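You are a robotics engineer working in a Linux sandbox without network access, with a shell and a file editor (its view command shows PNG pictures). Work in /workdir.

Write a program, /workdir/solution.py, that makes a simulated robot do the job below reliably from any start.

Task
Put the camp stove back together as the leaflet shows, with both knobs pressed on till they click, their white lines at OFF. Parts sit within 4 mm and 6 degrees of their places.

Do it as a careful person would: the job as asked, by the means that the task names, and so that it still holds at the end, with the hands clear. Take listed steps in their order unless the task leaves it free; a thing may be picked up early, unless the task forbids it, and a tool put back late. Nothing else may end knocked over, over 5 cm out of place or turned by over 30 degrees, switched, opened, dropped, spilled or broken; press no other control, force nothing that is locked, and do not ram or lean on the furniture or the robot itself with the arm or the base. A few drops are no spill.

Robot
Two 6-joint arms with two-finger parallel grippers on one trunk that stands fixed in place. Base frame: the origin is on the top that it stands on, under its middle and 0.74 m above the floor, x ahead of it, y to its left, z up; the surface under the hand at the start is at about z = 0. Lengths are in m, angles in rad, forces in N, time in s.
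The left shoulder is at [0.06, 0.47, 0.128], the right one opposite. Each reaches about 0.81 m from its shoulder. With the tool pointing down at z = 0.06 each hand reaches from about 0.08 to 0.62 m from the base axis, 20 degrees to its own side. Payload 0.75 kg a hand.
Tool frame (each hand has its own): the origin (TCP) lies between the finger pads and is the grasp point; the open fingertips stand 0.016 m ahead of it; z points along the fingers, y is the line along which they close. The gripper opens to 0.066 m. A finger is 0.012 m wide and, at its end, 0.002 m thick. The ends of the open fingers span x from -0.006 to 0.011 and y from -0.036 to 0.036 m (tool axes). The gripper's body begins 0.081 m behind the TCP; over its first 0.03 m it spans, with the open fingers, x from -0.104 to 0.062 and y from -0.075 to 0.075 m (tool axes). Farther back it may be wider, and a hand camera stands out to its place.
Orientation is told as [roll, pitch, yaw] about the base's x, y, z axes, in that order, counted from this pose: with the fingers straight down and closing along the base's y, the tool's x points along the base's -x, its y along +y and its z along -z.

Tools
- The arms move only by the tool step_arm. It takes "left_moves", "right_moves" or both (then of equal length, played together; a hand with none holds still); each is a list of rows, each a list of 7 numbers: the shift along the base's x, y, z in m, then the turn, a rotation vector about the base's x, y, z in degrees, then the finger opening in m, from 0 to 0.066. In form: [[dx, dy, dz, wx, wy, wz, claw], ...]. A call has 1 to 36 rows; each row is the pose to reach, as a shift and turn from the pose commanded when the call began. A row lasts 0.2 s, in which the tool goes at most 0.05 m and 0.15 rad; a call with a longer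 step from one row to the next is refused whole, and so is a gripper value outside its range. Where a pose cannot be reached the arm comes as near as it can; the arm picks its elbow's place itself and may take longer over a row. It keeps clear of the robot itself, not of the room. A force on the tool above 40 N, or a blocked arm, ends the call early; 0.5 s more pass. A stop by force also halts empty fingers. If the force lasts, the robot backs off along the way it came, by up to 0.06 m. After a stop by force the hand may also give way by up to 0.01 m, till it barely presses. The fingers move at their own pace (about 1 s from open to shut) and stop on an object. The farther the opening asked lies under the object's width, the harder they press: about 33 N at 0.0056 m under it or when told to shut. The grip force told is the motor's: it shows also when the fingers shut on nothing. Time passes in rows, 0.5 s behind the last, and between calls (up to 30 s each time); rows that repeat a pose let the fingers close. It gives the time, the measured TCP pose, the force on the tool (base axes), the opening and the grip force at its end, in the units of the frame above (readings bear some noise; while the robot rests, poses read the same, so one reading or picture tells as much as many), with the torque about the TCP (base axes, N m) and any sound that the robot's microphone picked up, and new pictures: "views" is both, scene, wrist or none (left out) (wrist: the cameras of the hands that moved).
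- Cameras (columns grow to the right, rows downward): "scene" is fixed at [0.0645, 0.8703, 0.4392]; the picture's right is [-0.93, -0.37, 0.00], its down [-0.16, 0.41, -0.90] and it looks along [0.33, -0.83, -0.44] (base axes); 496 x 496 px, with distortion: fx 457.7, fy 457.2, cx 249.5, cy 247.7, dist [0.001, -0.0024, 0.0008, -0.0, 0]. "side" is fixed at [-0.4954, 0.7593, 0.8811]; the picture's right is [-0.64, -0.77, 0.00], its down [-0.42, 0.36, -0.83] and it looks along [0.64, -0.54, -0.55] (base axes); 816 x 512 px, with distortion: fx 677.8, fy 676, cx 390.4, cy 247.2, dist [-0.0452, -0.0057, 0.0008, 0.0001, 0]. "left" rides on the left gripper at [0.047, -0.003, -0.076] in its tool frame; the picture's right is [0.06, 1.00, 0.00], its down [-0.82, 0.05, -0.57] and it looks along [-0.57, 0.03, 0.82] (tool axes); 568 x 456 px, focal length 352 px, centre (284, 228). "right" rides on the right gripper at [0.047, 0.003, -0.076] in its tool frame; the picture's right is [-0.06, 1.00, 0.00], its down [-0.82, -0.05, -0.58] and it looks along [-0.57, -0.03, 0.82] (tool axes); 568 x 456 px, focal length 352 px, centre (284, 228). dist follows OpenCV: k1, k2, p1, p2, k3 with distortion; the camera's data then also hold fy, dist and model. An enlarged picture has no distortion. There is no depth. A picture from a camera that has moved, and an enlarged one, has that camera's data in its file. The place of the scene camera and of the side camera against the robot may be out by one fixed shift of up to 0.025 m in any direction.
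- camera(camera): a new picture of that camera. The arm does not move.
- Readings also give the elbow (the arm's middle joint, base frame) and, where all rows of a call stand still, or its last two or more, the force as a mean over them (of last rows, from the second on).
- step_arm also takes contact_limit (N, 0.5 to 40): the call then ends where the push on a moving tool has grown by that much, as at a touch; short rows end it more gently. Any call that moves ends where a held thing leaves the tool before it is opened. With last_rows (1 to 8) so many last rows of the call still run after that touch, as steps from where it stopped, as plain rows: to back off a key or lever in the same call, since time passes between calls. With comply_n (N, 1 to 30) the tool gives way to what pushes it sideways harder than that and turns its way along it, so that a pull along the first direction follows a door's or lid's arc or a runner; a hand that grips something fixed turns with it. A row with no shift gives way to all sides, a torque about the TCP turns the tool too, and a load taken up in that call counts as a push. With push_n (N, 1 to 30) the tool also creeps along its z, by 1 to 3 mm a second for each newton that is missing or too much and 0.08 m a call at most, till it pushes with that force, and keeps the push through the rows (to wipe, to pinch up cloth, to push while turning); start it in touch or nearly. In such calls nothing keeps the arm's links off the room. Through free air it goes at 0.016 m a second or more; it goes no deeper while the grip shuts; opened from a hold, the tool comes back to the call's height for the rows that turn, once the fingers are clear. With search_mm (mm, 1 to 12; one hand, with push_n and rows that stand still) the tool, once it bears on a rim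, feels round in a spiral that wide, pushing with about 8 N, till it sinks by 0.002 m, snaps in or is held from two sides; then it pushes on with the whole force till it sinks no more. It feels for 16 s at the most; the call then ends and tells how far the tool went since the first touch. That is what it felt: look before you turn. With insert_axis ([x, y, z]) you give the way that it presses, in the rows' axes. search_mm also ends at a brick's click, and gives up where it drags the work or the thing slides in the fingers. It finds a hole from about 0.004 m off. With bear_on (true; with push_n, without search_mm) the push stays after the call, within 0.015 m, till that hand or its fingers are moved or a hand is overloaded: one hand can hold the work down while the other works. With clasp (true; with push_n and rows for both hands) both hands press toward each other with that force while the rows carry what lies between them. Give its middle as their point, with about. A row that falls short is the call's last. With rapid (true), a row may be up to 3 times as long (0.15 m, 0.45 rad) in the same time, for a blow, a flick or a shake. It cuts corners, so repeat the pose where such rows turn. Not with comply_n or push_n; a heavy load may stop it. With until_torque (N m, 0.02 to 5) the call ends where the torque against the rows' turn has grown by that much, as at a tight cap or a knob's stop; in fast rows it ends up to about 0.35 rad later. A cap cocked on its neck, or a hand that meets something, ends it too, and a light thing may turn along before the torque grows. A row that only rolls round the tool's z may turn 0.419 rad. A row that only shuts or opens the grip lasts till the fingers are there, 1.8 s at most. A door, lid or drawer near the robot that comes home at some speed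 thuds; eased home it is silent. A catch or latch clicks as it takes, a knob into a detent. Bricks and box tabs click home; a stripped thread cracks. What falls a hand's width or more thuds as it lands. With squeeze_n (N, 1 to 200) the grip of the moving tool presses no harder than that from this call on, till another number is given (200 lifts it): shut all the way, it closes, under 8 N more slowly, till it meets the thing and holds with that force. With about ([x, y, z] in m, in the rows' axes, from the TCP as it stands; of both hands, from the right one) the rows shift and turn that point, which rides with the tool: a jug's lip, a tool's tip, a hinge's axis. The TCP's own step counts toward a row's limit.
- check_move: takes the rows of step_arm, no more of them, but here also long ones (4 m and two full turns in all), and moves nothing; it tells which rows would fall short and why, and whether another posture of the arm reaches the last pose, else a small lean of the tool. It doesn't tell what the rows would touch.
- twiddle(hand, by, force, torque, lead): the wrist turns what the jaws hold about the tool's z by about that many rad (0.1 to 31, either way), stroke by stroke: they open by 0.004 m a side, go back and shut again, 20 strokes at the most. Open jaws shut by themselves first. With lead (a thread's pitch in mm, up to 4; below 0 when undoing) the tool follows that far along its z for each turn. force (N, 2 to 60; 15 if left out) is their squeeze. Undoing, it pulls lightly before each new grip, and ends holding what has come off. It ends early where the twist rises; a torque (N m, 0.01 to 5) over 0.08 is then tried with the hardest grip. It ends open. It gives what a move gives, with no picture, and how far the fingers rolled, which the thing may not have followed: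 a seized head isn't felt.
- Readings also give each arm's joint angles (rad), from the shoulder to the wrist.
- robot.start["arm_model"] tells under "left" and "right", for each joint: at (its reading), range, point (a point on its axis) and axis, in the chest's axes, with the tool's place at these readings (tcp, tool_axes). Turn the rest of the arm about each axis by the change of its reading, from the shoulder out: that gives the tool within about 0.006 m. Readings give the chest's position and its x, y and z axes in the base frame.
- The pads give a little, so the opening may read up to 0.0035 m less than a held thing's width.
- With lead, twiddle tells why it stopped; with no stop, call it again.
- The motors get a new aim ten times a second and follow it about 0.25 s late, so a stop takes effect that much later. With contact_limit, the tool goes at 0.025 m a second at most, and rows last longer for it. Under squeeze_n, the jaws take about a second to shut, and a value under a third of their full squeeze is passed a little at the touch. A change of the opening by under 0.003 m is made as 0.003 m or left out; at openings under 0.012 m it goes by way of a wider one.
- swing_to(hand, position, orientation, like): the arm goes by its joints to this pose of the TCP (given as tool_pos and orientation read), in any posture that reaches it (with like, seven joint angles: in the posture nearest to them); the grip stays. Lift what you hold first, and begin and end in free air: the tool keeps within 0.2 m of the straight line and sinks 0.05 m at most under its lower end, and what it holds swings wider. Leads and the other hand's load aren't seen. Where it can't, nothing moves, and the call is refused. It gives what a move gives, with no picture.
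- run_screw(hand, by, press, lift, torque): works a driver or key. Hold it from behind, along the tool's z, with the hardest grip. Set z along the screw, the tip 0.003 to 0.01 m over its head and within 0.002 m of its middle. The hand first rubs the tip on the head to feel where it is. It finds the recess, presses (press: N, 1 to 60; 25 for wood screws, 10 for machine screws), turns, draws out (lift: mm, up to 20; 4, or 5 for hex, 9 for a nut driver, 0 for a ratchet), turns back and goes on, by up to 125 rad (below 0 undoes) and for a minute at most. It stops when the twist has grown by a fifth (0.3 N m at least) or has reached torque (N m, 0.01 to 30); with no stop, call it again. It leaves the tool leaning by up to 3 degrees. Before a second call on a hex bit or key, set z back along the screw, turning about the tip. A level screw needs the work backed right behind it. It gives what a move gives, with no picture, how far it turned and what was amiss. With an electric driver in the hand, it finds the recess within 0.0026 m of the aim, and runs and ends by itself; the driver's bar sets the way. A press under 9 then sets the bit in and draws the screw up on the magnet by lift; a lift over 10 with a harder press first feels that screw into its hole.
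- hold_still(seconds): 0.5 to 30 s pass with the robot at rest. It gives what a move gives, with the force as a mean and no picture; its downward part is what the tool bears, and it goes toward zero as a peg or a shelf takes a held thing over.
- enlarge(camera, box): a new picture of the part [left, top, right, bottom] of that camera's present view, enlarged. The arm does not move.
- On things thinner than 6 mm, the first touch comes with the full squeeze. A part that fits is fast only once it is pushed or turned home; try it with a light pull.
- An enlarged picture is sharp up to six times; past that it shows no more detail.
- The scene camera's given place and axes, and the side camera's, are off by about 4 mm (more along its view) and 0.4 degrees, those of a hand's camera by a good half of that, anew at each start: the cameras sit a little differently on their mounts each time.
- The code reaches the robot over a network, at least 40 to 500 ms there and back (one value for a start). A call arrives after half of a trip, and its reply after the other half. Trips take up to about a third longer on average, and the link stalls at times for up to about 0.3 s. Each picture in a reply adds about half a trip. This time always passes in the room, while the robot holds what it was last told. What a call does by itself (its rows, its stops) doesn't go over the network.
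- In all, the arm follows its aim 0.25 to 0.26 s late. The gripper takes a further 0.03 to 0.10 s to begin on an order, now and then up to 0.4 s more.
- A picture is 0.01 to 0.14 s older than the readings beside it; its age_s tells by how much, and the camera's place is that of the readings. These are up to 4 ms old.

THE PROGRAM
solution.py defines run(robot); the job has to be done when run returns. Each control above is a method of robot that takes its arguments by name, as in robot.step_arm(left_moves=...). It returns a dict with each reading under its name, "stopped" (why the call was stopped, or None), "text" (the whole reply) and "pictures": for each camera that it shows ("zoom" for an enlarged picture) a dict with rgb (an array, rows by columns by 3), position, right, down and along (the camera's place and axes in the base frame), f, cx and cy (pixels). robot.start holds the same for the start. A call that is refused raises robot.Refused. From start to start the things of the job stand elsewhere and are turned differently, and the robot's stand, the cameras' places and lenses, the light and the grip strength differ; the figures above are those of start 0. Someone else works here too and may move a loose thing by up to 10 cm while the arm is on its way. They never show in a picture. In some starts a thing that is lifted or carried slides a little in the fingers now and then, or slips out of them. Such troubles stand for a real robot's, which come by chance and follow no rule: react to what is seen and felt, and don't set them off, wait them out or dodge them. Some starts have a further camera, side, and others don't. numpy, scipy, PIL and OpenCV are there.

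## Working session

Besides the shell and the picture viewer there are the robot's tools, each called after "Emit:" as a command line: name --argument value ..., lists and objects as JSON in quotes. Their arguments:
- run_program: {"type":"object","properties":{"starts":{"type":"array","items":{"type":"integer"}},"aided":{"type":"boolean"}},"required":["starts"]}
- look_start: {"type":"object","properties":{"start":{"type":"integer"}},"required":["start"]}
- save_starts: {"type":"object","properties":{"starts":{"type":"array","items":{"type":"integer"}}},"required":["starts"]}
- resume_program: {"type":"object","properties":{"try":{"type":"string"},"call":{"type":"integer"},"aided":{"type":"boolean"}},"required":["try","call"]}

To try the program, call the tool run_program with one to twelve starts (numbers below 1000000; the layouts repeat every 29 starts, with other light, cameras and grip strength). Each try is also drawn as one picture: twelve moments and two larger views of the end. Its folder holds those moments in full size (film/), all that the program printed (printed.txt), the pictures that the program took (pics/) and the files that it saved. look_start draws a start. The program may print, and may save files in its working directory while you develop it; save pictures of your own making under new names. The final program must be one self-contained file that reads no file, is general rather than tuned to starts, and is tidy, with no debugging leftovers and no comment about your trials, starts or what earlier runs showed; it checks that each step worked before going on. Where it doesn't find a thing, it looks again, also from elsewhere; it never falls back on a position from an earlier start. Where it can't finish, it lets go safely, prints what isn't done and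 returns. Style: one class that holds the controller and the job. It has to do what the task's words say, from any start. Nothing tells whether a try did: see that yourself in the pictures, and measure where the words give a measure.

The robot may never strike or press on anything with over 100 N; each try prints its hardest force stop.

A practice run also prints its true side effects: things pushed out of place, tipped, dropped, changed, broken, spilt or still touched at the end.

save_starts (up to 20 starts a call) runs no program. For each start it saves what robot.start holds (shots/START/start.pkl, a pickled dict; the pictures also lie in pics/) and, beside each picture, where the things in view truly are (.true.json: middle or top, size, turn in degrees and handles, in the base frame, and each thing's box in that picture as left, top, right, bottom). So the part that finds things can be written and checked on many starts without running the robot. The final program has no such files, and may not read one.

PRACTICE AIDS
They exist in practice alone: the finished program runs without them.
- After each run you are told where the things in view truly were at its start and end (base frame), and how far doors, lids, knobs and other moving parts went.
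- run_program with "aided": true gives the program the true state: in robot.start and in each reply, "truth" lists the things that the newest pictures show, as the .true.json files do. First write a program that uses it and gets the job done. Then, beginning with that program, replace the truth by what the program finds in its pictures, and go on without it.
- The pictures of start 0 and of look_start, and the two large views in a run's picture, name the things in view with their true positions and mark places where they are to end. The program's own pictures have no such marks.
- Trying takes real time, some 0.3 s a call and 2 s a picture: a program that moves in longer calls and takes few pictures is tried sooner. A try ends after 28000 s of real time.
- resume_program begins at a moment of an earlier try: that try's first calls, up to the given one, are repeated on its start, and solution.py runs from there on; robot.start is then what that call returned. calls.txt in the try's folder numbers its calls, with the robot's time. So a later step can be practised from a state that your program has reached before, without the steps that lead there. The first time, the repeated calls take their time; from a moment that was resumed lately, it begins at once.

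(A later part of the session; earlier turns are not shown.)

View /tmp/scenes0.png

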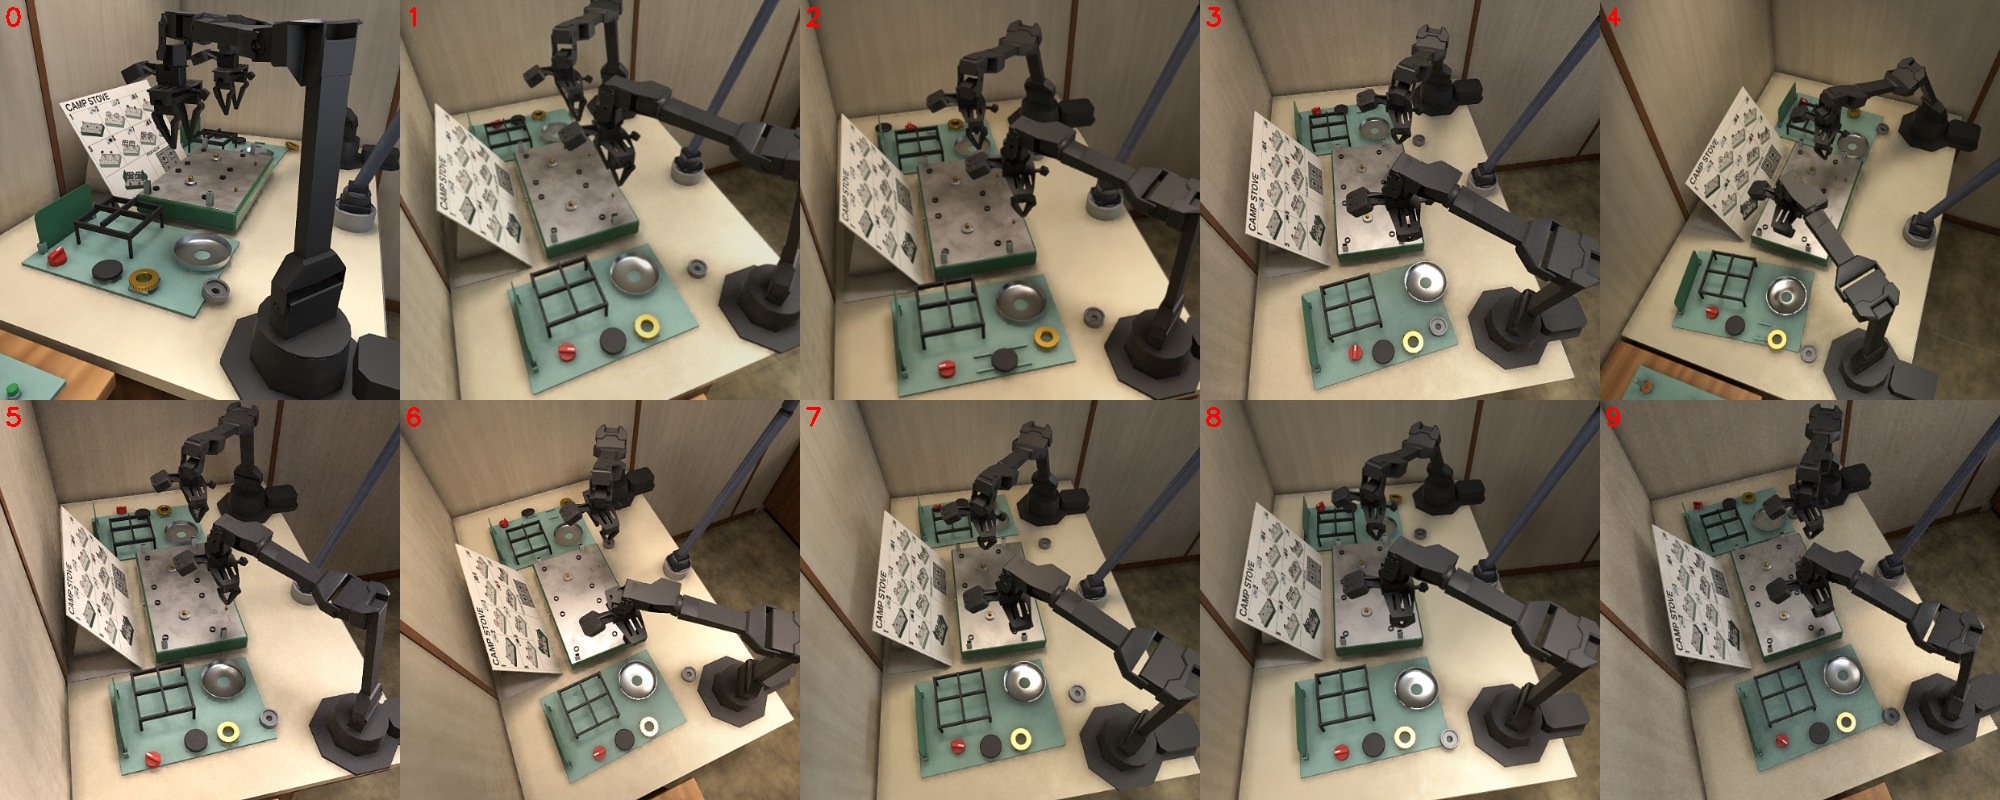

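```bash
cd /workdir; cat > solution.py <<'E'
import numpy as np, pickle
from scipy.spatial.transform import Rotation as Rot
def run(robot):
    print({k:v for k,v in robot.start.items() if k not in('pictures','arm_model','text')})
    print([a for a in dir(robot) if not a.startswith('_')])
    n=8
    rows=[[ -0.03*(i+1)/n,0.05*(i+1)/n,0.08*(i+1)/n,0,-20*(i+1)/n,0,0.066] for i in range(n)]
    r=robot.step_arm(right_moves=rows,views='wrist')
    print(r['text']); print(r.keys())
    for box in ([0,0,568,456],[60,100,300,300],[260,100,500,300],[60,256,300,456],[260,256,500,456]):
        r=robot.enlarge(camera='right',box=box)
        print(r['text'],{k:(v.shape if k=='rgb' else v) for k,v in r['pictures']['zoom'].items()})
E
```

```text
(no output)
```

Emit:
run_program --starts '[0]' --aided true

```text
start 0: the program ran to its end; ended at 3 s after 6 calls; force stops 0; side effects: none; picture: runs/004_start0/film.png
truly, at the start (base frame, m): steel drip ring middle [0.281, 0.28, 0.017], turned 89.0 degrees; grey burner base middle [0.216, 0.382, 0.015], turned -101.0 degrees; brass flame ring middle [0.344, 0.409, 0.019], turned -91.0 degrees; black burner disc middle [0.424, 0.407, 0.018], turned -91.0 degrees; black pan support middle [0.476, 0.276, 0.042], turned -91.0 degrees; green wind shield middle [0.589, 0.314, 0.056], turned -1.0 degrees; steel drip ring middle [0.326, -0.354, 0.017], turned -93.0 degrees; grey burner base middle [0.104, -0.302, 0.01], turned -42.0 degrees; brass flame ring middle [0.229, -0.516, 0.013], turned 29.0 degrees; black burner disc middle [0.433, -0.495, 0.018], turned -93.0 degrees; black pan support middle [0.496, -0.368, 0.042], turned -93.0 degrees; green wind shield middle [0.605, -0.414, 0.056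], turned -3.0 degrees; red gas knob middle [0.542, 0.409, 0.021], turned -177.0 degrees; red gas knob middle [0.532, -0.529, 0.021], turned -106.0 degrees; green camp stove middle [0.374, -0.039, 0.048], turned -90.0 degrees; left stove parts board middle [0.417, 0.317, 0.017], turned -91.0 degrees
truly, at the end (base frame, m): steel drip ring middle [0.281, 0.28, 0.017], turned 89.0 degrees; grey burner base middle [0.216, 0.382, 0.015], turned -101.0 degrees; brass flame ring middle [0.344, 0.409, 0.019], turned -91.0 degrees; black burner disc middle [0.424, 0.407, 0.018], turned -91.0 degrees; black pan support middle [0.476, 0.276, 0.042], turned -91.0 degrees; green wind shield middle [0.589, 0.314, 0.056], turned -1.0 degrees; steel drip ring middle [0.326, -0.354, 0.017], turned -93.0 degrees; grey burner base middle [0.104, -0.302, 0.01], turned -42.0 degrees; brass flame ring middle [0.229, -0.516, 0.013], turned 29.0 degrees; black burner disc middle [0.433, -0.495, 0.018], turned -93.0 degrees; black pan support middle [0.496, -0.368, 0.042], turned -93.0 degrees; green wind shield middle [0.605, -0.414, 0.056], turned -3.0 degrees; red gas knob middle [0.542, 0.409, 0.021], turned -177.0 degrees; red gas knob middle [0.532, -0.529, 0.021], turned -106.0 degrees; left stove parts board middle [0.417, 0.317, 0.017], turned -91.0 degrees; green camp stove middle [0.374, -0.039, 0.048], turned -90.0 degrees
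 [0.08, 0.01, 0.02]
right_gripper_width: 0.0661
right_gripper_force: 0.0
right_joint angles: [1.15, 0.688, 0.0, 0.216, -0.333, 2.08, 0.962]
right_elbow: [0.157, -0.2539, 0.3218]
right hand out of reach, approached as far as the arm can: row 8 (row 8: the arm is stretched; short by 0.008 m and 0.035 rad)
right joints allow a turn about the tool's z of: [2.094, -4.014]
chest position: [-0.0001, 0.0, 0.128]
chest axes: [[1.0, 0.0, 0.0], [0.0, 1.0, 0.0], [0.0, 0.0, 1.0]]
dict_keys(['stopped', 'text', 'time_s', 'left_tool_pos', 'left_orientation', 'left_contact_force', 'left_moment', 'left_gripper_width', 'left_gripper_force', 'left_joint angles', 'left_elbow', 'right_tool_pos', 'right_orientation', 'right_contact_force', 'right_moment', 'right_gripper_width', 'right_gripper_force', 'right_joint angles', 'right_elbow', 'right hand out of reach, approached as far as the arm can', "right joints allow a turn about the tool's z of", 'chest position', 'chest axes', 'truth', 'pictures'])
1.00 times; it has an f, cx and cy of its own {'position': array([ 0.2465, -0.0357,  0.3766]), 'right': array([0.057 , 0.9981, 0.0258]), 'down': array([ 0.591 , -0.0546,  0.8048]), 'along': array([ 0.8046, -0.0307, -0.5929]), 'f': 352.3, 'cx': 284.0, 'cy': 228.0, 'age_s': 0.039, 'rgb': (456, 568, 3)}
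2.28 times; it has an f, cx and cy of its own {'position': array([ 0.2465, -0.0356,  0.3764]), 'right': array([0.0572, 0.9981, 0.0247]), 'down': array([ 0.5912, -0.0538,  0.8047]), 'along': array([ 0.8045, -0.0314, -0.5931]), 'f': 803.2, 'cx': 521.1, 'cy': 291.8, 'age_s': 0.045, 'rgb': (456, 568, 3)}
2.28 times; it has an f, cx and cy of its own {'position': array([ 0.2465, -0.0356,  0.3763]), 'right': array([0.0572, 0.9981, 0.0245]), 'down': array([ 0.5912, -0.0537,  0.8047]), 'along': array([ 0.8044, -0.0315, -0.5931]), 'f': 803.2, 'cx': 65.1, 'cy': 291.8, 'age_s': 0.042, 'rgb': (456, 568, 3)}
2.28 times; it has an f, cx and cy of its own {'position': array([ 0.2465, -0.0356,  0.3763]), 'right': array([0.0572, 0.9981, 0.0244]), 'down': array([ 0.5913, -0.0535,  0.8047]), 'along': array([ 0.8044, -0.0316, -0.5931]), 'f': 803.2, 'cx': 521.1, 'cy': -63.8, 'age_s': 0.028, 'rgb': (456, 568, 3)}
2.28 times; it has an f, cx and cy of its own {'position': array([ 0.2465, -0.0356,  0.3762]), 'right': array([0.0571, 0.9981, 0.0243]), 'down': array([ 0.5913, -0.0534,  0.8047]), 'along': array([ 0.8044, -0.0316, -0.5932]), 'f': 803.2, 'cx': 65.1, 'cy': -63.8, 'age_s': 0.024, 'rgb': (456, 568, 3)}
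```

```bash
cd /workdir; ls -R runs/004_start0; cat runs/004_start0/printed.txt | cut -c1-1500 | head -30; cat runs/004_start0/calls.txt; python3 -c "
import cv2,glob,numpy as np
fs=sorted(glob.glob('runs/004_start0/pics/*zoom*.png'))
print(fs)
ims=[cv2.imread(f)[::-1,::-1] for f in fs]
cv2.imwrite('/tmp/z.png',np.vstack([np.hstack([ims[4],ims[3]]),np.hstack([ims[2],ims[1]])]))
cv2.imwrite('/tmp/z0.png',ims[0])
"
```

```text
runs/004_start0:
calls.txt
film
film.png
pics
printed.txt
solution.py

runs/004_start0/film:
00_0s.png
01_0s.png
02_0s.png
03_0s.png
04_0s.png
05_0s.png
06_3s.png
07_3s.png
08_3s.png
09_3s.png
10_3s.png
11_3s.png

runs/004_start0/pics:
000_left.json
000_left.png
000_right.json
000_right.png
000_scene.json
000_scene.png
000_side.json
000_side.png
001_right.json
001_right.png
002_zoom.json
002_zoom.png
003_zoom.json
003_zoom.png
004_zoom.json
004_zoom.png
005_zoom.json
005_zoom.png
006_zoom.json
006_zoom.png
{'stopped': None, 'time_s': 0.0, 'left_tool_pos': [0.3511, 0.2281, 0.2402], 'left_orientation': [0.007, 0.007, 0.0], 'left_contact_force': [-0.6, 0.1, 0.4], 'left_moment': [-0.05, 0.02, -0.04], 'left_gripper_width': 0.0661, 'left_gripper_force': 0.1, 'left_joint angles': [0.693, 0.072, 0.0, 1.442, 0.0, 1.639, 0.691], 'left_elbow': [0.1221, 0.418, 0.4231], 'right_tool_pos': [0.3442, -0.0836, 0.2394], 'right_orientation': [-0.01, 0.009, 0.002], 'right_contact_force': [1.7, 0.8, -0.4], 'right_moment': [-0.02, -0.04, 0.0], 'right_gripper_width': 0.0661, 'right_gripper_force': 0.1, 'right_joint angles': [0.935, 0.48, 0.0, 0.846, 0.0, 1.829, 0.934], 'right_elbow': [0.1729, -0.3159, 0.367], 'chest position': [-0.0001, 0.0, 0.128], 'chest axes': [[1.0, 0.0, 0.0], [0.0, 1.0, 0.0], [0.0, 0.0, 1.0]], 'truth': [{'name': 'steel drip ring', 'centre': [0.281, 0.28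, 0.017], 'size': [0.12, 0.12, 0.018], 'yaw': 89.0, 'tilt': 0, 'foot_top_z': [0.008, 0.026]}, {'name': 'grey burner base', 'centre': [0.216, 0.382, 0.015], 'size': [0.048, 0.048, 0.019], 'yaw': -101.0, 'tilt': 14, 'foot_top_z': [-0.001, 0.031]}, {'name': 'brass flame ring', 'centre': [0.344, 0.409, 0.019], 'size': [0.054, 0.054, 0.017], 'yaw': -91.0, 'tilt': 0, 'foot_top_z': [0.01, 0.027]}, {'name': 'black burner disc', 'centre': [0.424, 0.407, 0.018], 'size': [0.057, 0.057, 0.015], 'yaw': -91.0, 'tilt': 0, 'foot_top_z': [0.01, 0.025]}, {'name': 'black pan support', 'centre': [0.476, 0.276, 0.042], 'size': [0.14, 0.14, 0.068], 'yaw
['Refused', 'start']
time_s: 2.2
left_tool_pos: [0.3511, 0.228, 0.2403]
left_orientation: [0.007, 0.007, 0.0]
left_contact_force: [-0.2, 0.1, -0.2]
left_moment: [0.01, -0.01, 0.02]
left_gripper_width: 0.0661
left_gripper_force: 0.2
left_joint angles: [0.693, 0.072, 0.0, 1.442, 0.0, 1.639, 0.691]
left_elbow: [0.1221, 0.418, 0.4231]
right_tool_pos: [0.3159, -0.0393, 0.3175]
right_orientation: [-0.002, -0.32, 0.0]
right_contact_force: [-1.0, -2.5, 0.6]
right_moment: [0.08, 0.01, 0.02]
right_gripper_width: 0.0661
right_gripper_force: 0.0
right_joint angles: [1.15, 0.688, 0.0, 0.216, -0.333, 2.08, 0.962]
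right_elbow: [0.157, -0.2539, 0.3218]
right hand out of reach, approached as far as the arm can: row 8 (row 8: the arm is stretched; short by 0.008 m and 0.035 rad)
right joints allow a turn about the tool's z of: [2.094, -4.014]
chest position: [-0.0001, 0.0, 0.128]
chest axes: [[1.0, 0.0, 0.0], [0.0, 1.0, 0.0], [0.0, 0.0, 1.0]]
dict_keys(['stopped', 'text', 'time_s', 'left_tool_pos', 'left_orientation', 'left_contact_force', 'left_moment', 'left_gripper_width', 'left_gripper_force', 'left_joint angles', 'left_elbow', 'right_tool_pos', 'right_orientation', 'right_contact_force', 'right_moment', 'right_gripper_width', 'right_gripper_force', 'right_joint angles', 'right_elbow', 'right hand out of reach, approached as far as the arm can', "right joints allow a turn about the tool's z of", 'chest position', 'chest axes', 'truth', 'pictures'])
1.00 times; it has an f, cx and cy of its own {'position': array([ 0.2465, -0.0357,  0.3766]), 'right': array([0.057 , 0.9981, 0.0258]), 'down': array([ 0.591 , -0.0546,  0.8048]), 'along': array([ 0.8046, -0.0307, -0.5929]), 'f': 352.3, 'cx': 284.0, 'cy': 228.0, 'age_s': 0.039, 'rgb': (456, 568, 3)}
2.28 times; it has an f, cx and cy of its own {'position': array([ 0.2465, -0.0356,  0.3764]), 'right': array([0.0572, 0.9981, 0.0247]), 'down': array([ 0.5912, -0.0538,  0.8047]), 'along': array([ 0.8045, -0.0314, -0.5931]), 'f': 803.2, 'cx': 521.1, 'cy': 291.8, 'age_s': 0.045, 'rgb': (456, 568, 3)}
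2.28 times; it has an f, cx and cy of its own {'position': array([ 0.2465, -0.0356,  0.3763]), 'right': array([0.0572, 0.9981, 0.0245]), 'down': array([ 0.5912, -0.0537,  0.8047]), 'along': array([ 0.8044, -0.0315, -0.5931]), 'f': 803.2, 'cx': 65.1, 'cy': 291.8, 'age_s': 0.042, 'rgb': (456, 568, 3)}
2.28 times; it has an f, cx and cy of its own {'position': array([ 0.2465, -0.0356,  0.3763]), 'right': array([0.0572, 0.9981, 0.0244]), 'down': array([ 0.5913, -0.0535,  0.8047]), 'along': array([ 0.8044, -0.0316, -0.5931]), 'f': 803.2, 'cx': 521.1, 'cy': -63.8, 'age_s': 0.028, 'rgb': (456, 568, 3)}
2.28 times; it has an f, cx and cy of its own {'position': array([ 0.2465, -0.0356,  0.3762]), 'right': array([0.0571, 0.9981, 0.0243]), 'down': array([ 0.5913, -0.0534,  0.8047]), 'along': array([ 0.8044, -0.0316, -0.5932]), 'f': 803.2, 'cx': 65.1, 'cy': -63.8, 'age_s': 0.024, 'rgb': (456, 568, 3)}
1 2.2 s step_arm
2 2.3 s enlarge
3 2.5 s enlarge
4 2.6 s enlarge
5 2.7 s enlarge
6 2.8 s enlarge
['runs/004_start0/pics/002_zoom.png', 'runs/004_start0/pics/003_zoom.png', 'runs/004_start0/pics/004_zoom.png', 'runs/004_start0/pics/005_zoom.png', 'runs/004_start0/pics/006_zoom.png']
```

View /tmp/z.png

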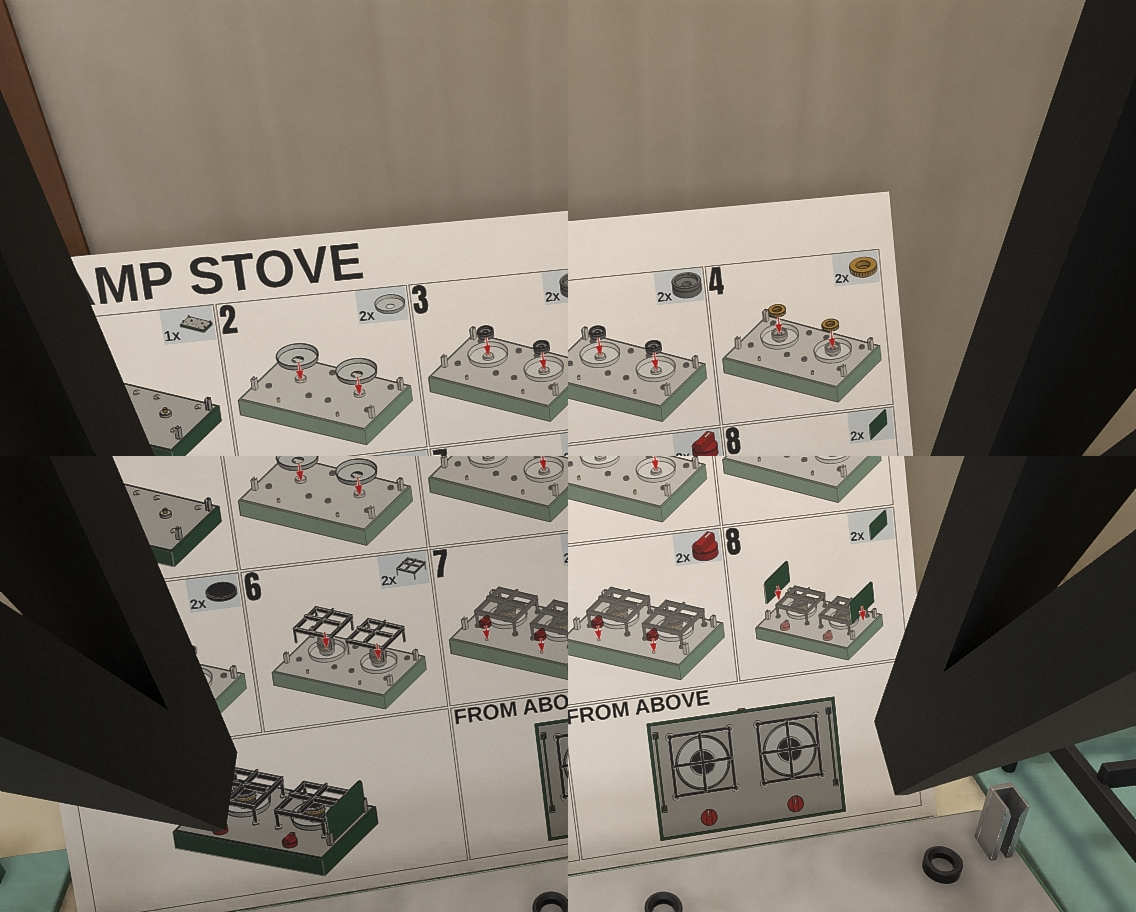

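View /workdir/runs/004_start0/film.png

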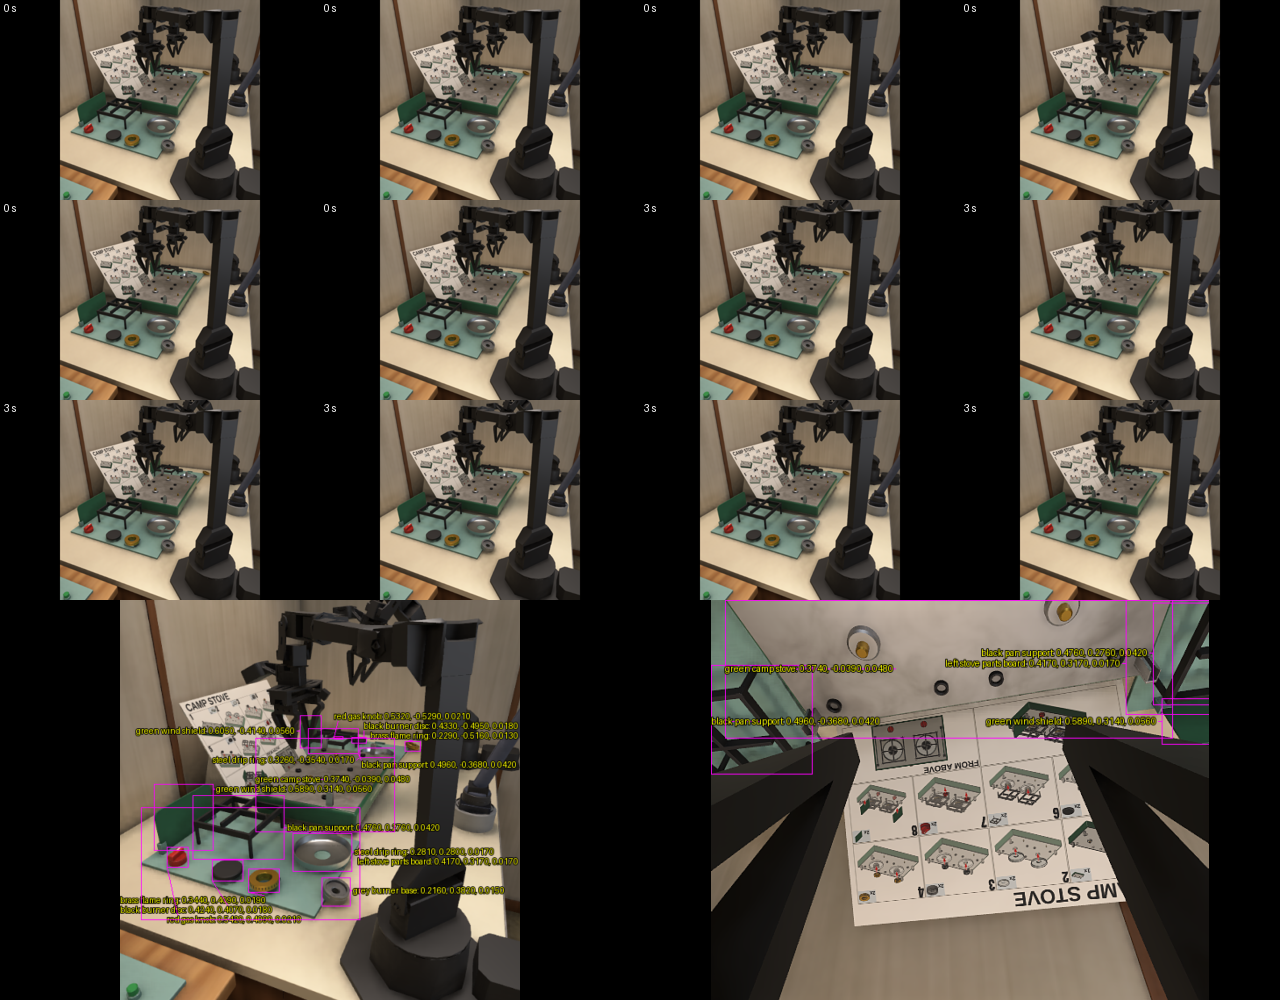

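```bash
cd /workdir; mkdir -p dev; cat > dev/truth.py <<'E'
import json,glob,pickle
def truth(s):
    th={}
    for f in sorted(glob.glob(f'/workdir/shots/{s}/pics/*.true.json')):
        for t in json.load(open(f))['things']:
            th[(t['name'],tuple(t['centre']))]=t
    return list(th.values())
E
cat > /tmp/a.py <<'E'
import sys; sys.path.insert(0,'dev')
from truth import *
import numpy as np, matplotlib
E
cat > /tmp/a.py <<'E'
import sys; sys.path.insert(0,'dev')
from truth import *
import numpy as np,cv2
names=set()
for s in range(40):
    T=truth(s)
    names|={(t['name'],tuple(t['size'])) for t in T}
    st=[t for t in T if 'camp stove' in t['name']][0]
    o=[(t['name'],t['centre'],t['yaw']) for t in T if 'board' in t['name'] or 'leaflet' in t['name']]
    tl=[(t['name'].split()[-2][:5]+t['name'].split()[-1][:4],'L' if t['centre'][1]>0 else 'R',t['tilt']) for t in T if t['tilt']>0]
    print(s,len(T),st['centre'],st['yaw'],[(n[:4],c[:2],y) for n,c,y in o],tl)
print(names)
im=np.full((900,1400,3),255,np.uint8)
col={'drip':(128,128,0),'base':(100,100,100),'flame':(0,180,255),'disc':(0,0,0),'support':(255,0,0),'shield':(0,160,0),'knob':(0,0,255),'camp':(255,0,255)}
P=lambda x,y:(int(700-y*1000),int(800-x*1000))
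for v in np.arange(-.7,.71,.1):
    cv2.line(im,P(0,v),P(.8,v),(220,220,220));cv2.line(im,P(v,-.7),P(v,.7),(220,220,220))
for s in range(29):
    for t in truth(s):
        for k,c in col.items():
            if k in t['name']: cv2.circle(im,P(*t['centre'][:2]),4,c,-1 if t['tilt']==0 else 1)
for y in(.47,-.47): cv2.circle(im,P(.06,y),90,(0,0,0));cv2.circle(im,P(.06,y),590,(0,200,0))
cv2.imwrite('/tmp/lay.png',im)
E
python3 /tmp/a.py
```

```text
0 16 [0.374, -0.039, 0.048] -90.0 [('left', [0.417, 0.317], -91.0)] [('burnebase', 'L', 14), ('flamering', 'R', 16)]
1 16 [0.374, -0.039, 0.048] -90.0 [('left', [0.423, 0.338], -89.0)] [('burnebase', 'R', 10)]
2 16 [0.374, -0.039, 0.048] -90.0 [('left', [0.424, 0.326], -90.0)] [('burnedisc', 'L', 5), ('burnedisc', 'R', 5)]
3 16 [0.374, 0.011, 0.048] -90.0 [('left', [0.41, 0.395], -83.0)] []
4 16 [0.374, 0.011, 0.048] -90.0 [('left', [0.446, 0.395], -82.0)] [('burnebase', 'R', 12)]
5 16 [0.374, -0.039, 0.048] -90.0 [('left', [0.444, 0.324], -89.0)] [('burnebase', 'R', 15), ('gasknob', 'R', 19)]
6 16 [0.374, 0.011, 0.048] -90.0 [('left', [0.433, 0.379], -87.0)] [('burnedisc', 'R', 21)]
7 16 [0.324, -0.039, 0.048] -90.0 [('stov', [0.578, -0.03], -91.0)] [('flamering', 'R', 3)]
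8 16 [0.374, 0.011, 0.048] -90.0 [('left', [0.419, 0.39], -86.0)] [('flamering', 'R', 18)]
9 16 [0.374, -0.039, 0.048] -90.0 [('left', [0.412, 0.323], -89.0)] [('burnebase', 'L', 14), ('gasknob', 'R', 23)]
10 16 [0.374, -0.039, 0.048] -90.0 [('left', [0.424, 0.326], -90.0)] [('burnebase', 'R', 11)]
11 16 [0.324, 0.011, 0.048] -90.0 [('stov', [0.589, 0.011], -90.0)] []
12 16 [0.324, 0.011, 0.048] -90.0 [('left', [0.378, 0.378], -88.0)] []
13 16 [0.374, -0.039, 0.048] -90.0 [('left', [0.431, 0.343], -86.0)] [('burnebase', 'L', 19), ('burnebase', 'R', 15), ('burnedisc', 'R', 22)]
14 16 [0.374, 0.011, 0.048] -90.0 [('stov', [0.621, -0.001], -89.0)] [('burnedisc', 'R', 5)]
15 16 [0.374, -0.089, 0.048] -90.0 [('left', [0.418, 0.274], -91.0)] [('burnebase', 'L', 12), ('burnedisc', 'R', 21), ('gasknob', 'R', 24)]
16 16 [0.374, -0.039, 0.048] -90.0 [('left', [0.432, 0.337], -85.0)] [('burnedisc', 'R', 22)]
17 16 [0.324, -0.039, 0.048] -90.0 [('left', [0.381, 0.326], -90.0)] [('flamering', 'L', 3), ('gasknob', 'R', 22)]
18 16 [0.374, -0.039, 0.048] -90.0 [('left', [0.421, 0.322], -87.0)] [('flamering', 'L', 3), ('flamering', 'R', 22)]
19 16 [0.374, -0.039, 0.048] -90.0 [('left', [0.424, 0.326], -90.0)] []
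20 16 [0.324, 0.011, 0.048] -90.0 [('left', [0.374, 0.376], -90.0)] []
21 16 [0.374, -0.039, 0.048] -90.0 [('left', [0.433, 0.334], -92.0)] []
22 16 [0.374, -0.039, 0.048] -90.0 [('left', [0.433, 0.33], -88.0)] [('gasknob', 'R', 25)]
23 16 [0.374, -0.039, 0.048] -90.0 [('stov', [0.636, -0.024], -87.0)] []
24 16 [0.374, -0.039, 0.048] -90.0 [('left', [0.446, 0.344], -85.0)] []
25 16 [0.374, 0.011, 0.048] -90.0 [('stov', [0.631, 0.01], -89.0)] [('burnebase', 'R', 11), ('flamering', 'R', 3), ('gasknob', 'R', 17)]
26 16 [0.374, 0.011, 0.048] -90.0 [('left', [0.417, 0.372], -92.0)] []
27 16 [0.374, -0.039, 0.048] -90.0 [('left', [0.428, 0.327], -92.0)] [('gasknob', 'R', 17)]
28 16 [0.324, 0.011, 0.048] -90.0 [('stov', [0.583, 0.013], -92.0)] [('burnedisc', 'R', 5), ('gasknob', 'R', 19)]
29 16 [0.374, -0.039, 0.048] -90.0 [('left', [0.417, 0.317], -91.0)] [('burnebase', 'L', 14), ('flamering', 'R', 16)]
30 16 [0.374, -0.039, 0.048] -90.0 [('stov', [0.63, -0.043], -92.0)] [('burnebase', 'R', 10)]
31 16 [0.374, -0.039, 0.048] -90.0 [('left', [0.424, 0.326], -90.0)] [('burnedisc', 'L', 5), ('burnedisc', 'R', 5)]
32 16 [0.374, 0.011, 0.048] -90.0 [('stov', [0.632, 0.017], -88.0)] []
33 16 [0.374, 0.011, 0.048] -90.0 [('stov', [0.627, 0.011], -89.0)] [('burnebase', 'R', 12)]
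34 16 [0.374, -0.039, 0.048] -90.0 [('stov', [0.639, -0.039], -90.0)] [('burnebase', 'R', 15), ('gasknob', 'R', 19)]
35 16 [0.374, 0.011, 0.048] -90.0 [('left', [0.433, 0.379], -87.0)] [('burnedisc', 'R', 21)]
36 16 [0.324, -0.039, 0.048] -90.0 [('left', [0.401, 0.335], -87.0)] [('flamering', 'R', 3)]
37 16 [0.374, 0.011, 0.048] -90.0 [('left', [0.419, 0.39], -86.0)] [('flamering', 'R', 18)]
38 16 [0.374, -0.039, 0.048] -90.0 [('left', [0.412, 0.323], -89.0)] [('burnebase', 'L', 14), ('gasknob', 'R', 23)]
39 16 [0.374, -0.039, 0.048] -90.0 [('left', [0.424, 0.326], -90.0)] [('burnebase', 'R', 11)]
{('green wind shield', (0.003, 0.17, 0.095)), ('red gas knob', (0.036, 0.036, 0.025)), ('brass flame ring', (0.054, 0.054, 0.017)), ('black pan support', (0.14, 0.14, 0.068)), ('green camp stove', (0.42, 0.26, 0.095)), ('black burner disc', (0.057, 0.057, 0.015)), ('steel drip ring', (0.12, 0.12, 0.018)), ('left stove parts board', (0.25, 0.38, 0.033)), ('grey burner base', (0.048, 0.048, 0.019)), ('stove leaflet', (0.42, 0.193, 0.265))}
```

View /tmp/lay.png

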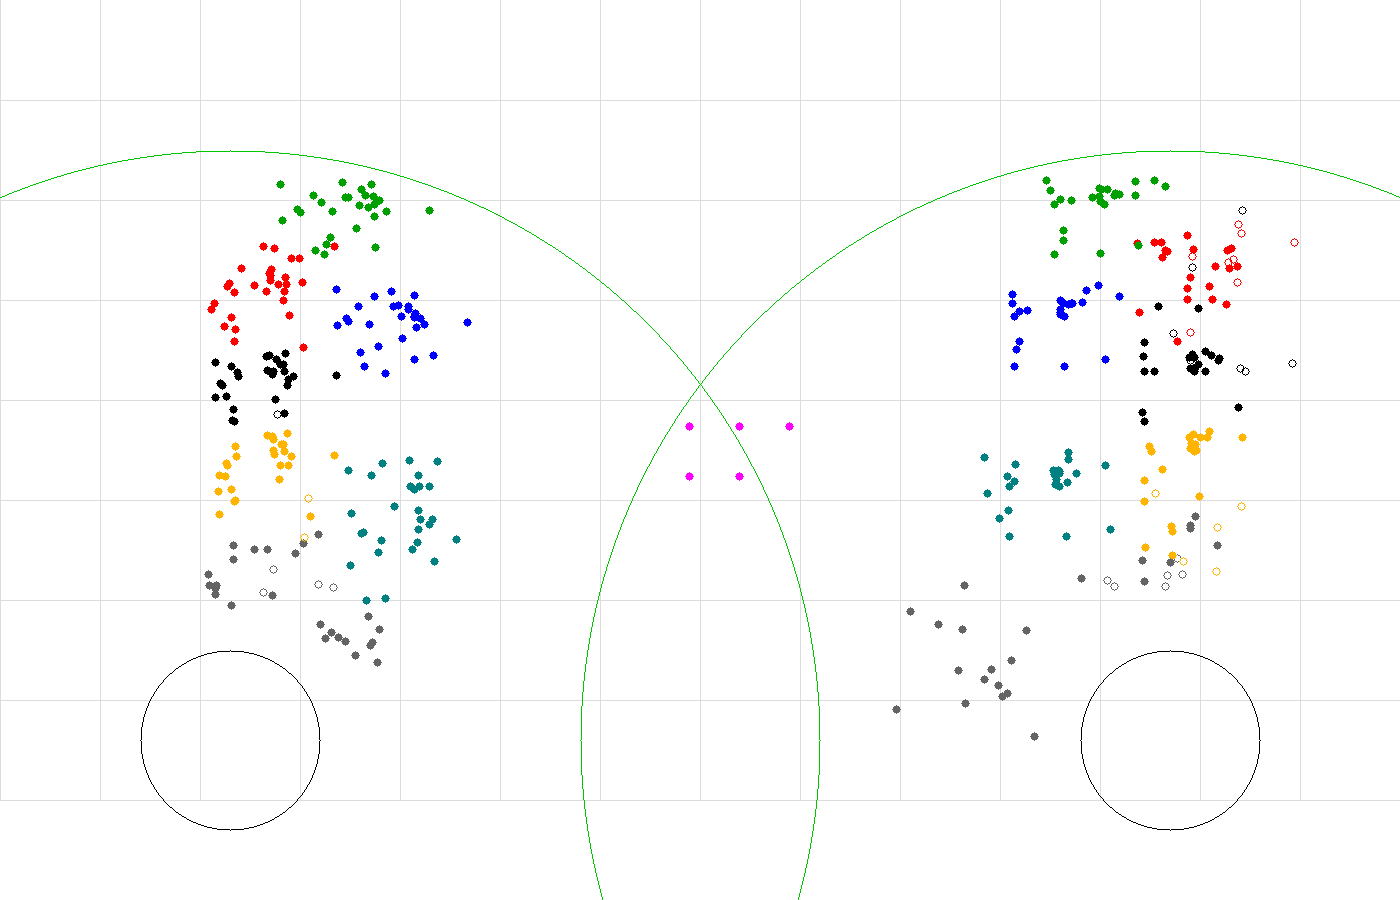

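```bash
cd /workdir; cat > dev/base.py <<'E'
import numpy as np, pickle
from scipy.spatial.transform import Rotation as Rot
R0=np.diag([-1.,1,-1])
def rpy2R(o): return Rot.from_euler('xyz',o).as_matrix()@R0
def ori(yaw=0,pitch=0,roll=0): return Rot.from_euler('xyz',[roll,pitch,yaw],degrees=True).as_matrix()@R0
class Dev:
    def __init__(s,robot):
        s.robot=robot; s.r=robot.start; s.log=[('start',robot.start)]; s.claw={'left':.066,'right':.066}
    def pose(s,h): return np.array(s.r[h+'_tool_pos']),rpy2R(s.r[h+'_orientation'])
    def rows(s,h,p,R,claw,v=.04,w=.13,n=None):
        p0,Rc=s.pose(h); d=np.array(p)-p0; rv=Rot.from_matrix(R@Rc.T).as_rotvec()
        n=n or max(1,int(np.ceil(max(np.linalg.norm(d)/v,np.linalg.norm(rv)/w))))
        return [list(map(float,[*(d*(i+1)/n),*np.degrees(rv*(i+1)/n),claw])) for i in range(n)]
    def go(s,h,p,R,claw=None,hold=2,tag='',v=.04,**k):
        if claw is not None: s.claw[h]=claw
        rows=s.rows(h,p,R,s.claw[h],v=v); rows+=[rows[-1]]*hold
        s.r=s.robot.step_arm(**{h+'_moves':rows[:36]},**k)
        s.log.append((tag,s.r))
        q,Rr=s.pose(h)
        print(tag,h,'t',s.r['time_s'],'err',np.round((q-p)*1000,1),np.round(np.degrees(Rot.from_matrix(Rr@R.T).as_rotvec()),1),'F',s.r[h+'_contact_force'],'w',s.r[h+'_gripper_width'],s.r['stopped'],[ (a,b) for a,b in s.r.items() if 'reach' in a or 'sound' in a or 'hear' in a])
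        return s.r
    def pic(s,h,tag=''):
        r=s.robot.camera(camera=h); s.log.append((tag,{**s.r,**r})); return r['pictures'][h]
    def zoom(s,h,box,tag=''):
        r=s.robot.enlarge(camera=h,box=[int(b) for b in box]); s.log.append((tag,{**s.r,**r})); return r['pictures']['zoom']
    def tiles(s,h,tag=''):
        for b in ([0,0,284,228],[284,0,568,228],[142,180,426,408]): s.zoom(h,b,tag)
    def save(s): pickle.dump(s.log,open('log.pkl','wb'))
E
cat dev/base.py > solution.py; cat >> solution.py <<'E'
def run(robot):
    d=Dev(robot)
    d.go('left',[.3,.35,.24],ori())
    for p,R in [([.24,-.10,.26],ori()),([.27,-.06,.26],ori(20)),([.25,-.14,.16],ori()),([.35,-.14,.14],ori()),([.38,-.2,.20],ori(80)),([.40,-.24,.15],ori(-30)),([.25,-.24,.15],ori(0,10))]:
        d.go('right',p,R,views='wrist',tag='stove'); d.tiles('right','stove')
    d.go('right',[.3,-.35,.24],ori())
    for p,R in [([.22,.05,.26],ori()),([.25,.06,.16],ori()),([.35,.16,.22],ori(-80))]:
        d.go('left',p,R,views='wrist',tag='stove'); d.tiles('left','stove')
    for p,R in [([.26,.28,.12],ori()),([.24,.39,.08],ori(0,15)),([.34,.41,.08],ori()),([.42,.41,.08],ori()),([.53,.41,.08],ori()),([.44,.28,.19],ori()),([.5,.39,.17],ori(-20,-10))]:
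        d.go('left',p,R,views='wrist',tag='parts'); d.zoom('left',[142,0,426,228],'parts')
    d.save()
E
```

```text
(no output)
```

Emit:
run_program --starts '[0]'

```text
start 0: the program ran to its end; ended at 46 s after 56 calls; force stops 0; side effects: none; picture: runs/005_start0/film.png
truly, at the start (base frame, m): steel drip ring middle [0.281, 0.28, 0.017], turned 89.0 degrees; grey burner base middle [0.216, 0.382, 0.015], turned -101.0 degrees; brass flame ring middle [0.344, 0.409, 0.019], turned -91.0 degrees; black burner disc middle [0.424, 0.407, 0.018], turned -91.0 degrees; black pan support middle [0.476, 0.276, 0.042], turned -91.0 degrees; green wind shield middle [0.589, 0.314, 0.056], turned -1.0 degrees; steel drip ring middle [0.326, -0.354, 0.017], turned -93.0 degrees; grey burner base middle [0.104, -0.302, 0.01], turned -42.0 degrees; brass flame ring middle [0.229, -0.516, 0.013], turned 29.0 degrees; black burner disc middle [0.433, -0.495, 0.018], turned -93.0 degrees; black pan support middle [0.496, -0.368, 0.042], turned -93.0 degrees; green wind shield middle [0.605, -0.414, 0.056], turned -3.0 degrees; red gas knob middle [0.542, 0.409, 0.021], turned -177.0 degrees; red gas knob middle [0.532, -0.529, 0.021], turned -106.0 degrees; green camp stove middle [0.374, -0.039, 0.048], turned -90.0 degrees; left stove parts board middle [0.417, 0.317, 0.017], turned -91.0 degrees
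truly, at the end (base frame, m): steel drip ring middle [0.281, 0.28, 0.017], turned 89.0 degrees; grey burner base middle [0.216, 0.382, 0.015], turned -101.0 degrees; brass flame ring middle [0.344, 0.409, 0.019], turned -91.0 degrees; black burner disc middle [0.424, 0.407, 0.018], turned -91.0 degrees; black pan support middle [0.476, 0.276, 0.042], turned -91.0 degrees; green wind shield middle [0.589, 0.314, 0.056], turned -1.0 degrees; steel drip ring middle [0.326, -0.354, 0.017], turned -93.0 degrees; grey burner base middle [0.104, -0.302, 0.01], turned -42.0 degrees; brass flame ring middle [0.229, -0.516, 0.013], turned 29.0 degrees; black burner disc middle [0.433, -0.495, 0.018], turned -93.0 degrees; black pan support middle [0.496, -0.368, 0.042], turned -93.0 degrees; green wind shield middle [0.605, -0.414, 0.056], turned -3.0 degrees; red gas knob middle [0.542, 0.409, 0.021], turned -177.0 degrees; red gas knob middle [0.532, -0.529, 0.021], turned -106.0 degrees; left stove parts board middle [0.417, 0.317, 0.017], turned -91.0 degrees; right stove parts board middle [0.433, -0.405, 0.017], turned -93.0 degrees
 left t 1.8 err [ 0.6 -2.8  1.8] [0.  0.3 0. ] F [7.4, -3.7, 4.1] w 0.0661 None []
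stove right t 3.4 err [-0.5  4.7 -8.8] [-1.   0.4 -0.1] F [5.3, 11.9, 4.8] w 0.0661 None []
stove right t 5.4 err [-4.4 -5.5 13.6] [ 1.8 -0.2  0. ] F [-6.0, -10.9, -7.5] w 0.0661 None []
stove right t 7.6 err [ 3.   1.9 -9.6] [-1.2  0.6  0.4] F [3.5, 5.5, -0.3] w 0.0661 None []
stove right t 9.7 err [-1.6 -3.2  8.6] [ 1.  -0.8 -0.2] F [-7.4, -8.0, -2.3] w 0.0661 None []
stove right t 13.3 err [  3.4   1.5 -13.5] [-1.4  3.  -0.5] F [1.1, 1.6, -4.5] w 0.0661 None []
stove right t 17.8 err [-0.9  2.3  7. ] [-3.9  0.8  0.6] F [7.2, 5.5, 2.1] w 0.0661 None []
stove right t 20.2 err [ 0.3 -5.4  6.1] [ 0.4  0.1 -0.8] F [5.0, 5.1, -0.6] w 0.0661 None []
 right t 22.4 err [-1.   1.9 -2.5] [0.7 0.9 0.3] F [0.7, 1.8, -5.4] w 0.0661 None []
stove left t 25.0 err [-2.4  5.4  1.2] [ 0.2 -0.7 -0.3] F [-3.3, 11.5, -7.5] w 0.0661 None []
stove left t 27.1 err [ 1.7 -4.3  2.1] [-0.3 -0.5  0.2] F [-0.3, -3.2, 5.3] w 0.0661 None []
stove left t 30.7 err [ -1.   -2.6 -19.1] [ 1.9  2.2 -0.1] F [0.3, -1.9, -4.1] w 0.0661 None []
parts left t 34.4 err [-0.9  3.8 13.8] [ 2.4 -0.8 -0.4] F [4.3, -5.4, 1.7] w 0.0661 None []
parts left t 36.3 err [ 1.  -0.1  8.5] [-0.7 -1.7  0.5] F [0.6, -1.1, 2.4] w 0.0661 None []
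parts left t 38.1 err [-6.5 -1.4 -6. ] [0.1 1.4 0.4] F [-5.6, 0.7, 0.8] w 0.0661 None []
parts left t 39.8 err [ 3.2 -0.3  0.1] [ 0.1 -0.1  0. ] F [-8.5, 0.4, -2.0] w 0.0661 None []
parts left t 41.6 err [-0.6  3.2 -2.9] [ 0.   0.  -0.1] F [-10.9, 0.6, -1.2] w 0.0661 None []
parts left t 43.7 err [  6.   -0.5 -10.4] [ 0.9  1.6 -0.1] F [-0.6, 0.6, -5.8] w 0.0661 None []
parts left t 45.7 err [ 0.  -3.   3.7] [-1.4  0.3 -0.3] F [10.5, -1.9, 2.2] w 0.0661 None []
```

```bash
cd /workdir; ls runs/005_start0; cat > dev/mont.py <<'E'
import cv2,numpy as np,pickle,sys
def mont(ims,cols,path,scale=1,labels=None):
    out=[]
    h=max(i.shape[0] for i in ims); w=max(i.shape[1] for i in ims)
    for k,i in enumerate(ims):
        c=np.zeros((h,w,3),np.uint8); c[:i.shape[0],:i.shape[1]]=i if i.ndim==3 else i[...,None]
        c=cv2.resize(c,None,fx=scale,fy=scale,interpolation=cv2.INTER_AREA if scale<1 else cv2.INTER_CUBIC)
        if labels is not None: cv2.putText(c,str(labels[k]),(4,16),0,.5,(255,0,255),2 if scale>=1 else 1)
        out.append(c)
    while len(out)%cols: out.append(np.zeros_like(out[0]))
    cv2.imwrite(path,np.vstack([np.hstack(out[i:i+cols]) for i in range(0,len(out),cols)])[...,::-1])
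E
cat > /tmp/v.py <<'E'
import sys; sys.path.insert(0,'/workdir/dev')
from mont import *
L=pickle.load(open('runs/005_start0/log.pkl','rb'))
P=[(i,t,k,p) for i,(t,r) in enumerate(L) for k,p in r.get('pictures',{}).items() if i>0]
full=[x for x in P if x[1]=='stove' and x[2]!='zoom']
mont([x[3]['rgb'] for x in full[:9]],3,'/tmp/a.png',1,[x[0] for x in full])
z=[x for x in P if x[1]=='parts' and x[2]=='zoom']
mont([x[3]['rgb'] for x in z]+[[x for x in P if x[1]=='parts'][-2][3]['rgb'],[x for x in P if x[1]=='parts'][-4][3]['rgb']],3,'/tmp/b.png',1,[x[0] for x in z]+[0,0])
E
python3 /tmp/v.py
```

```text
calls.txt
film
film.png
log.pkl
pics
printed.txt
solution.py
```

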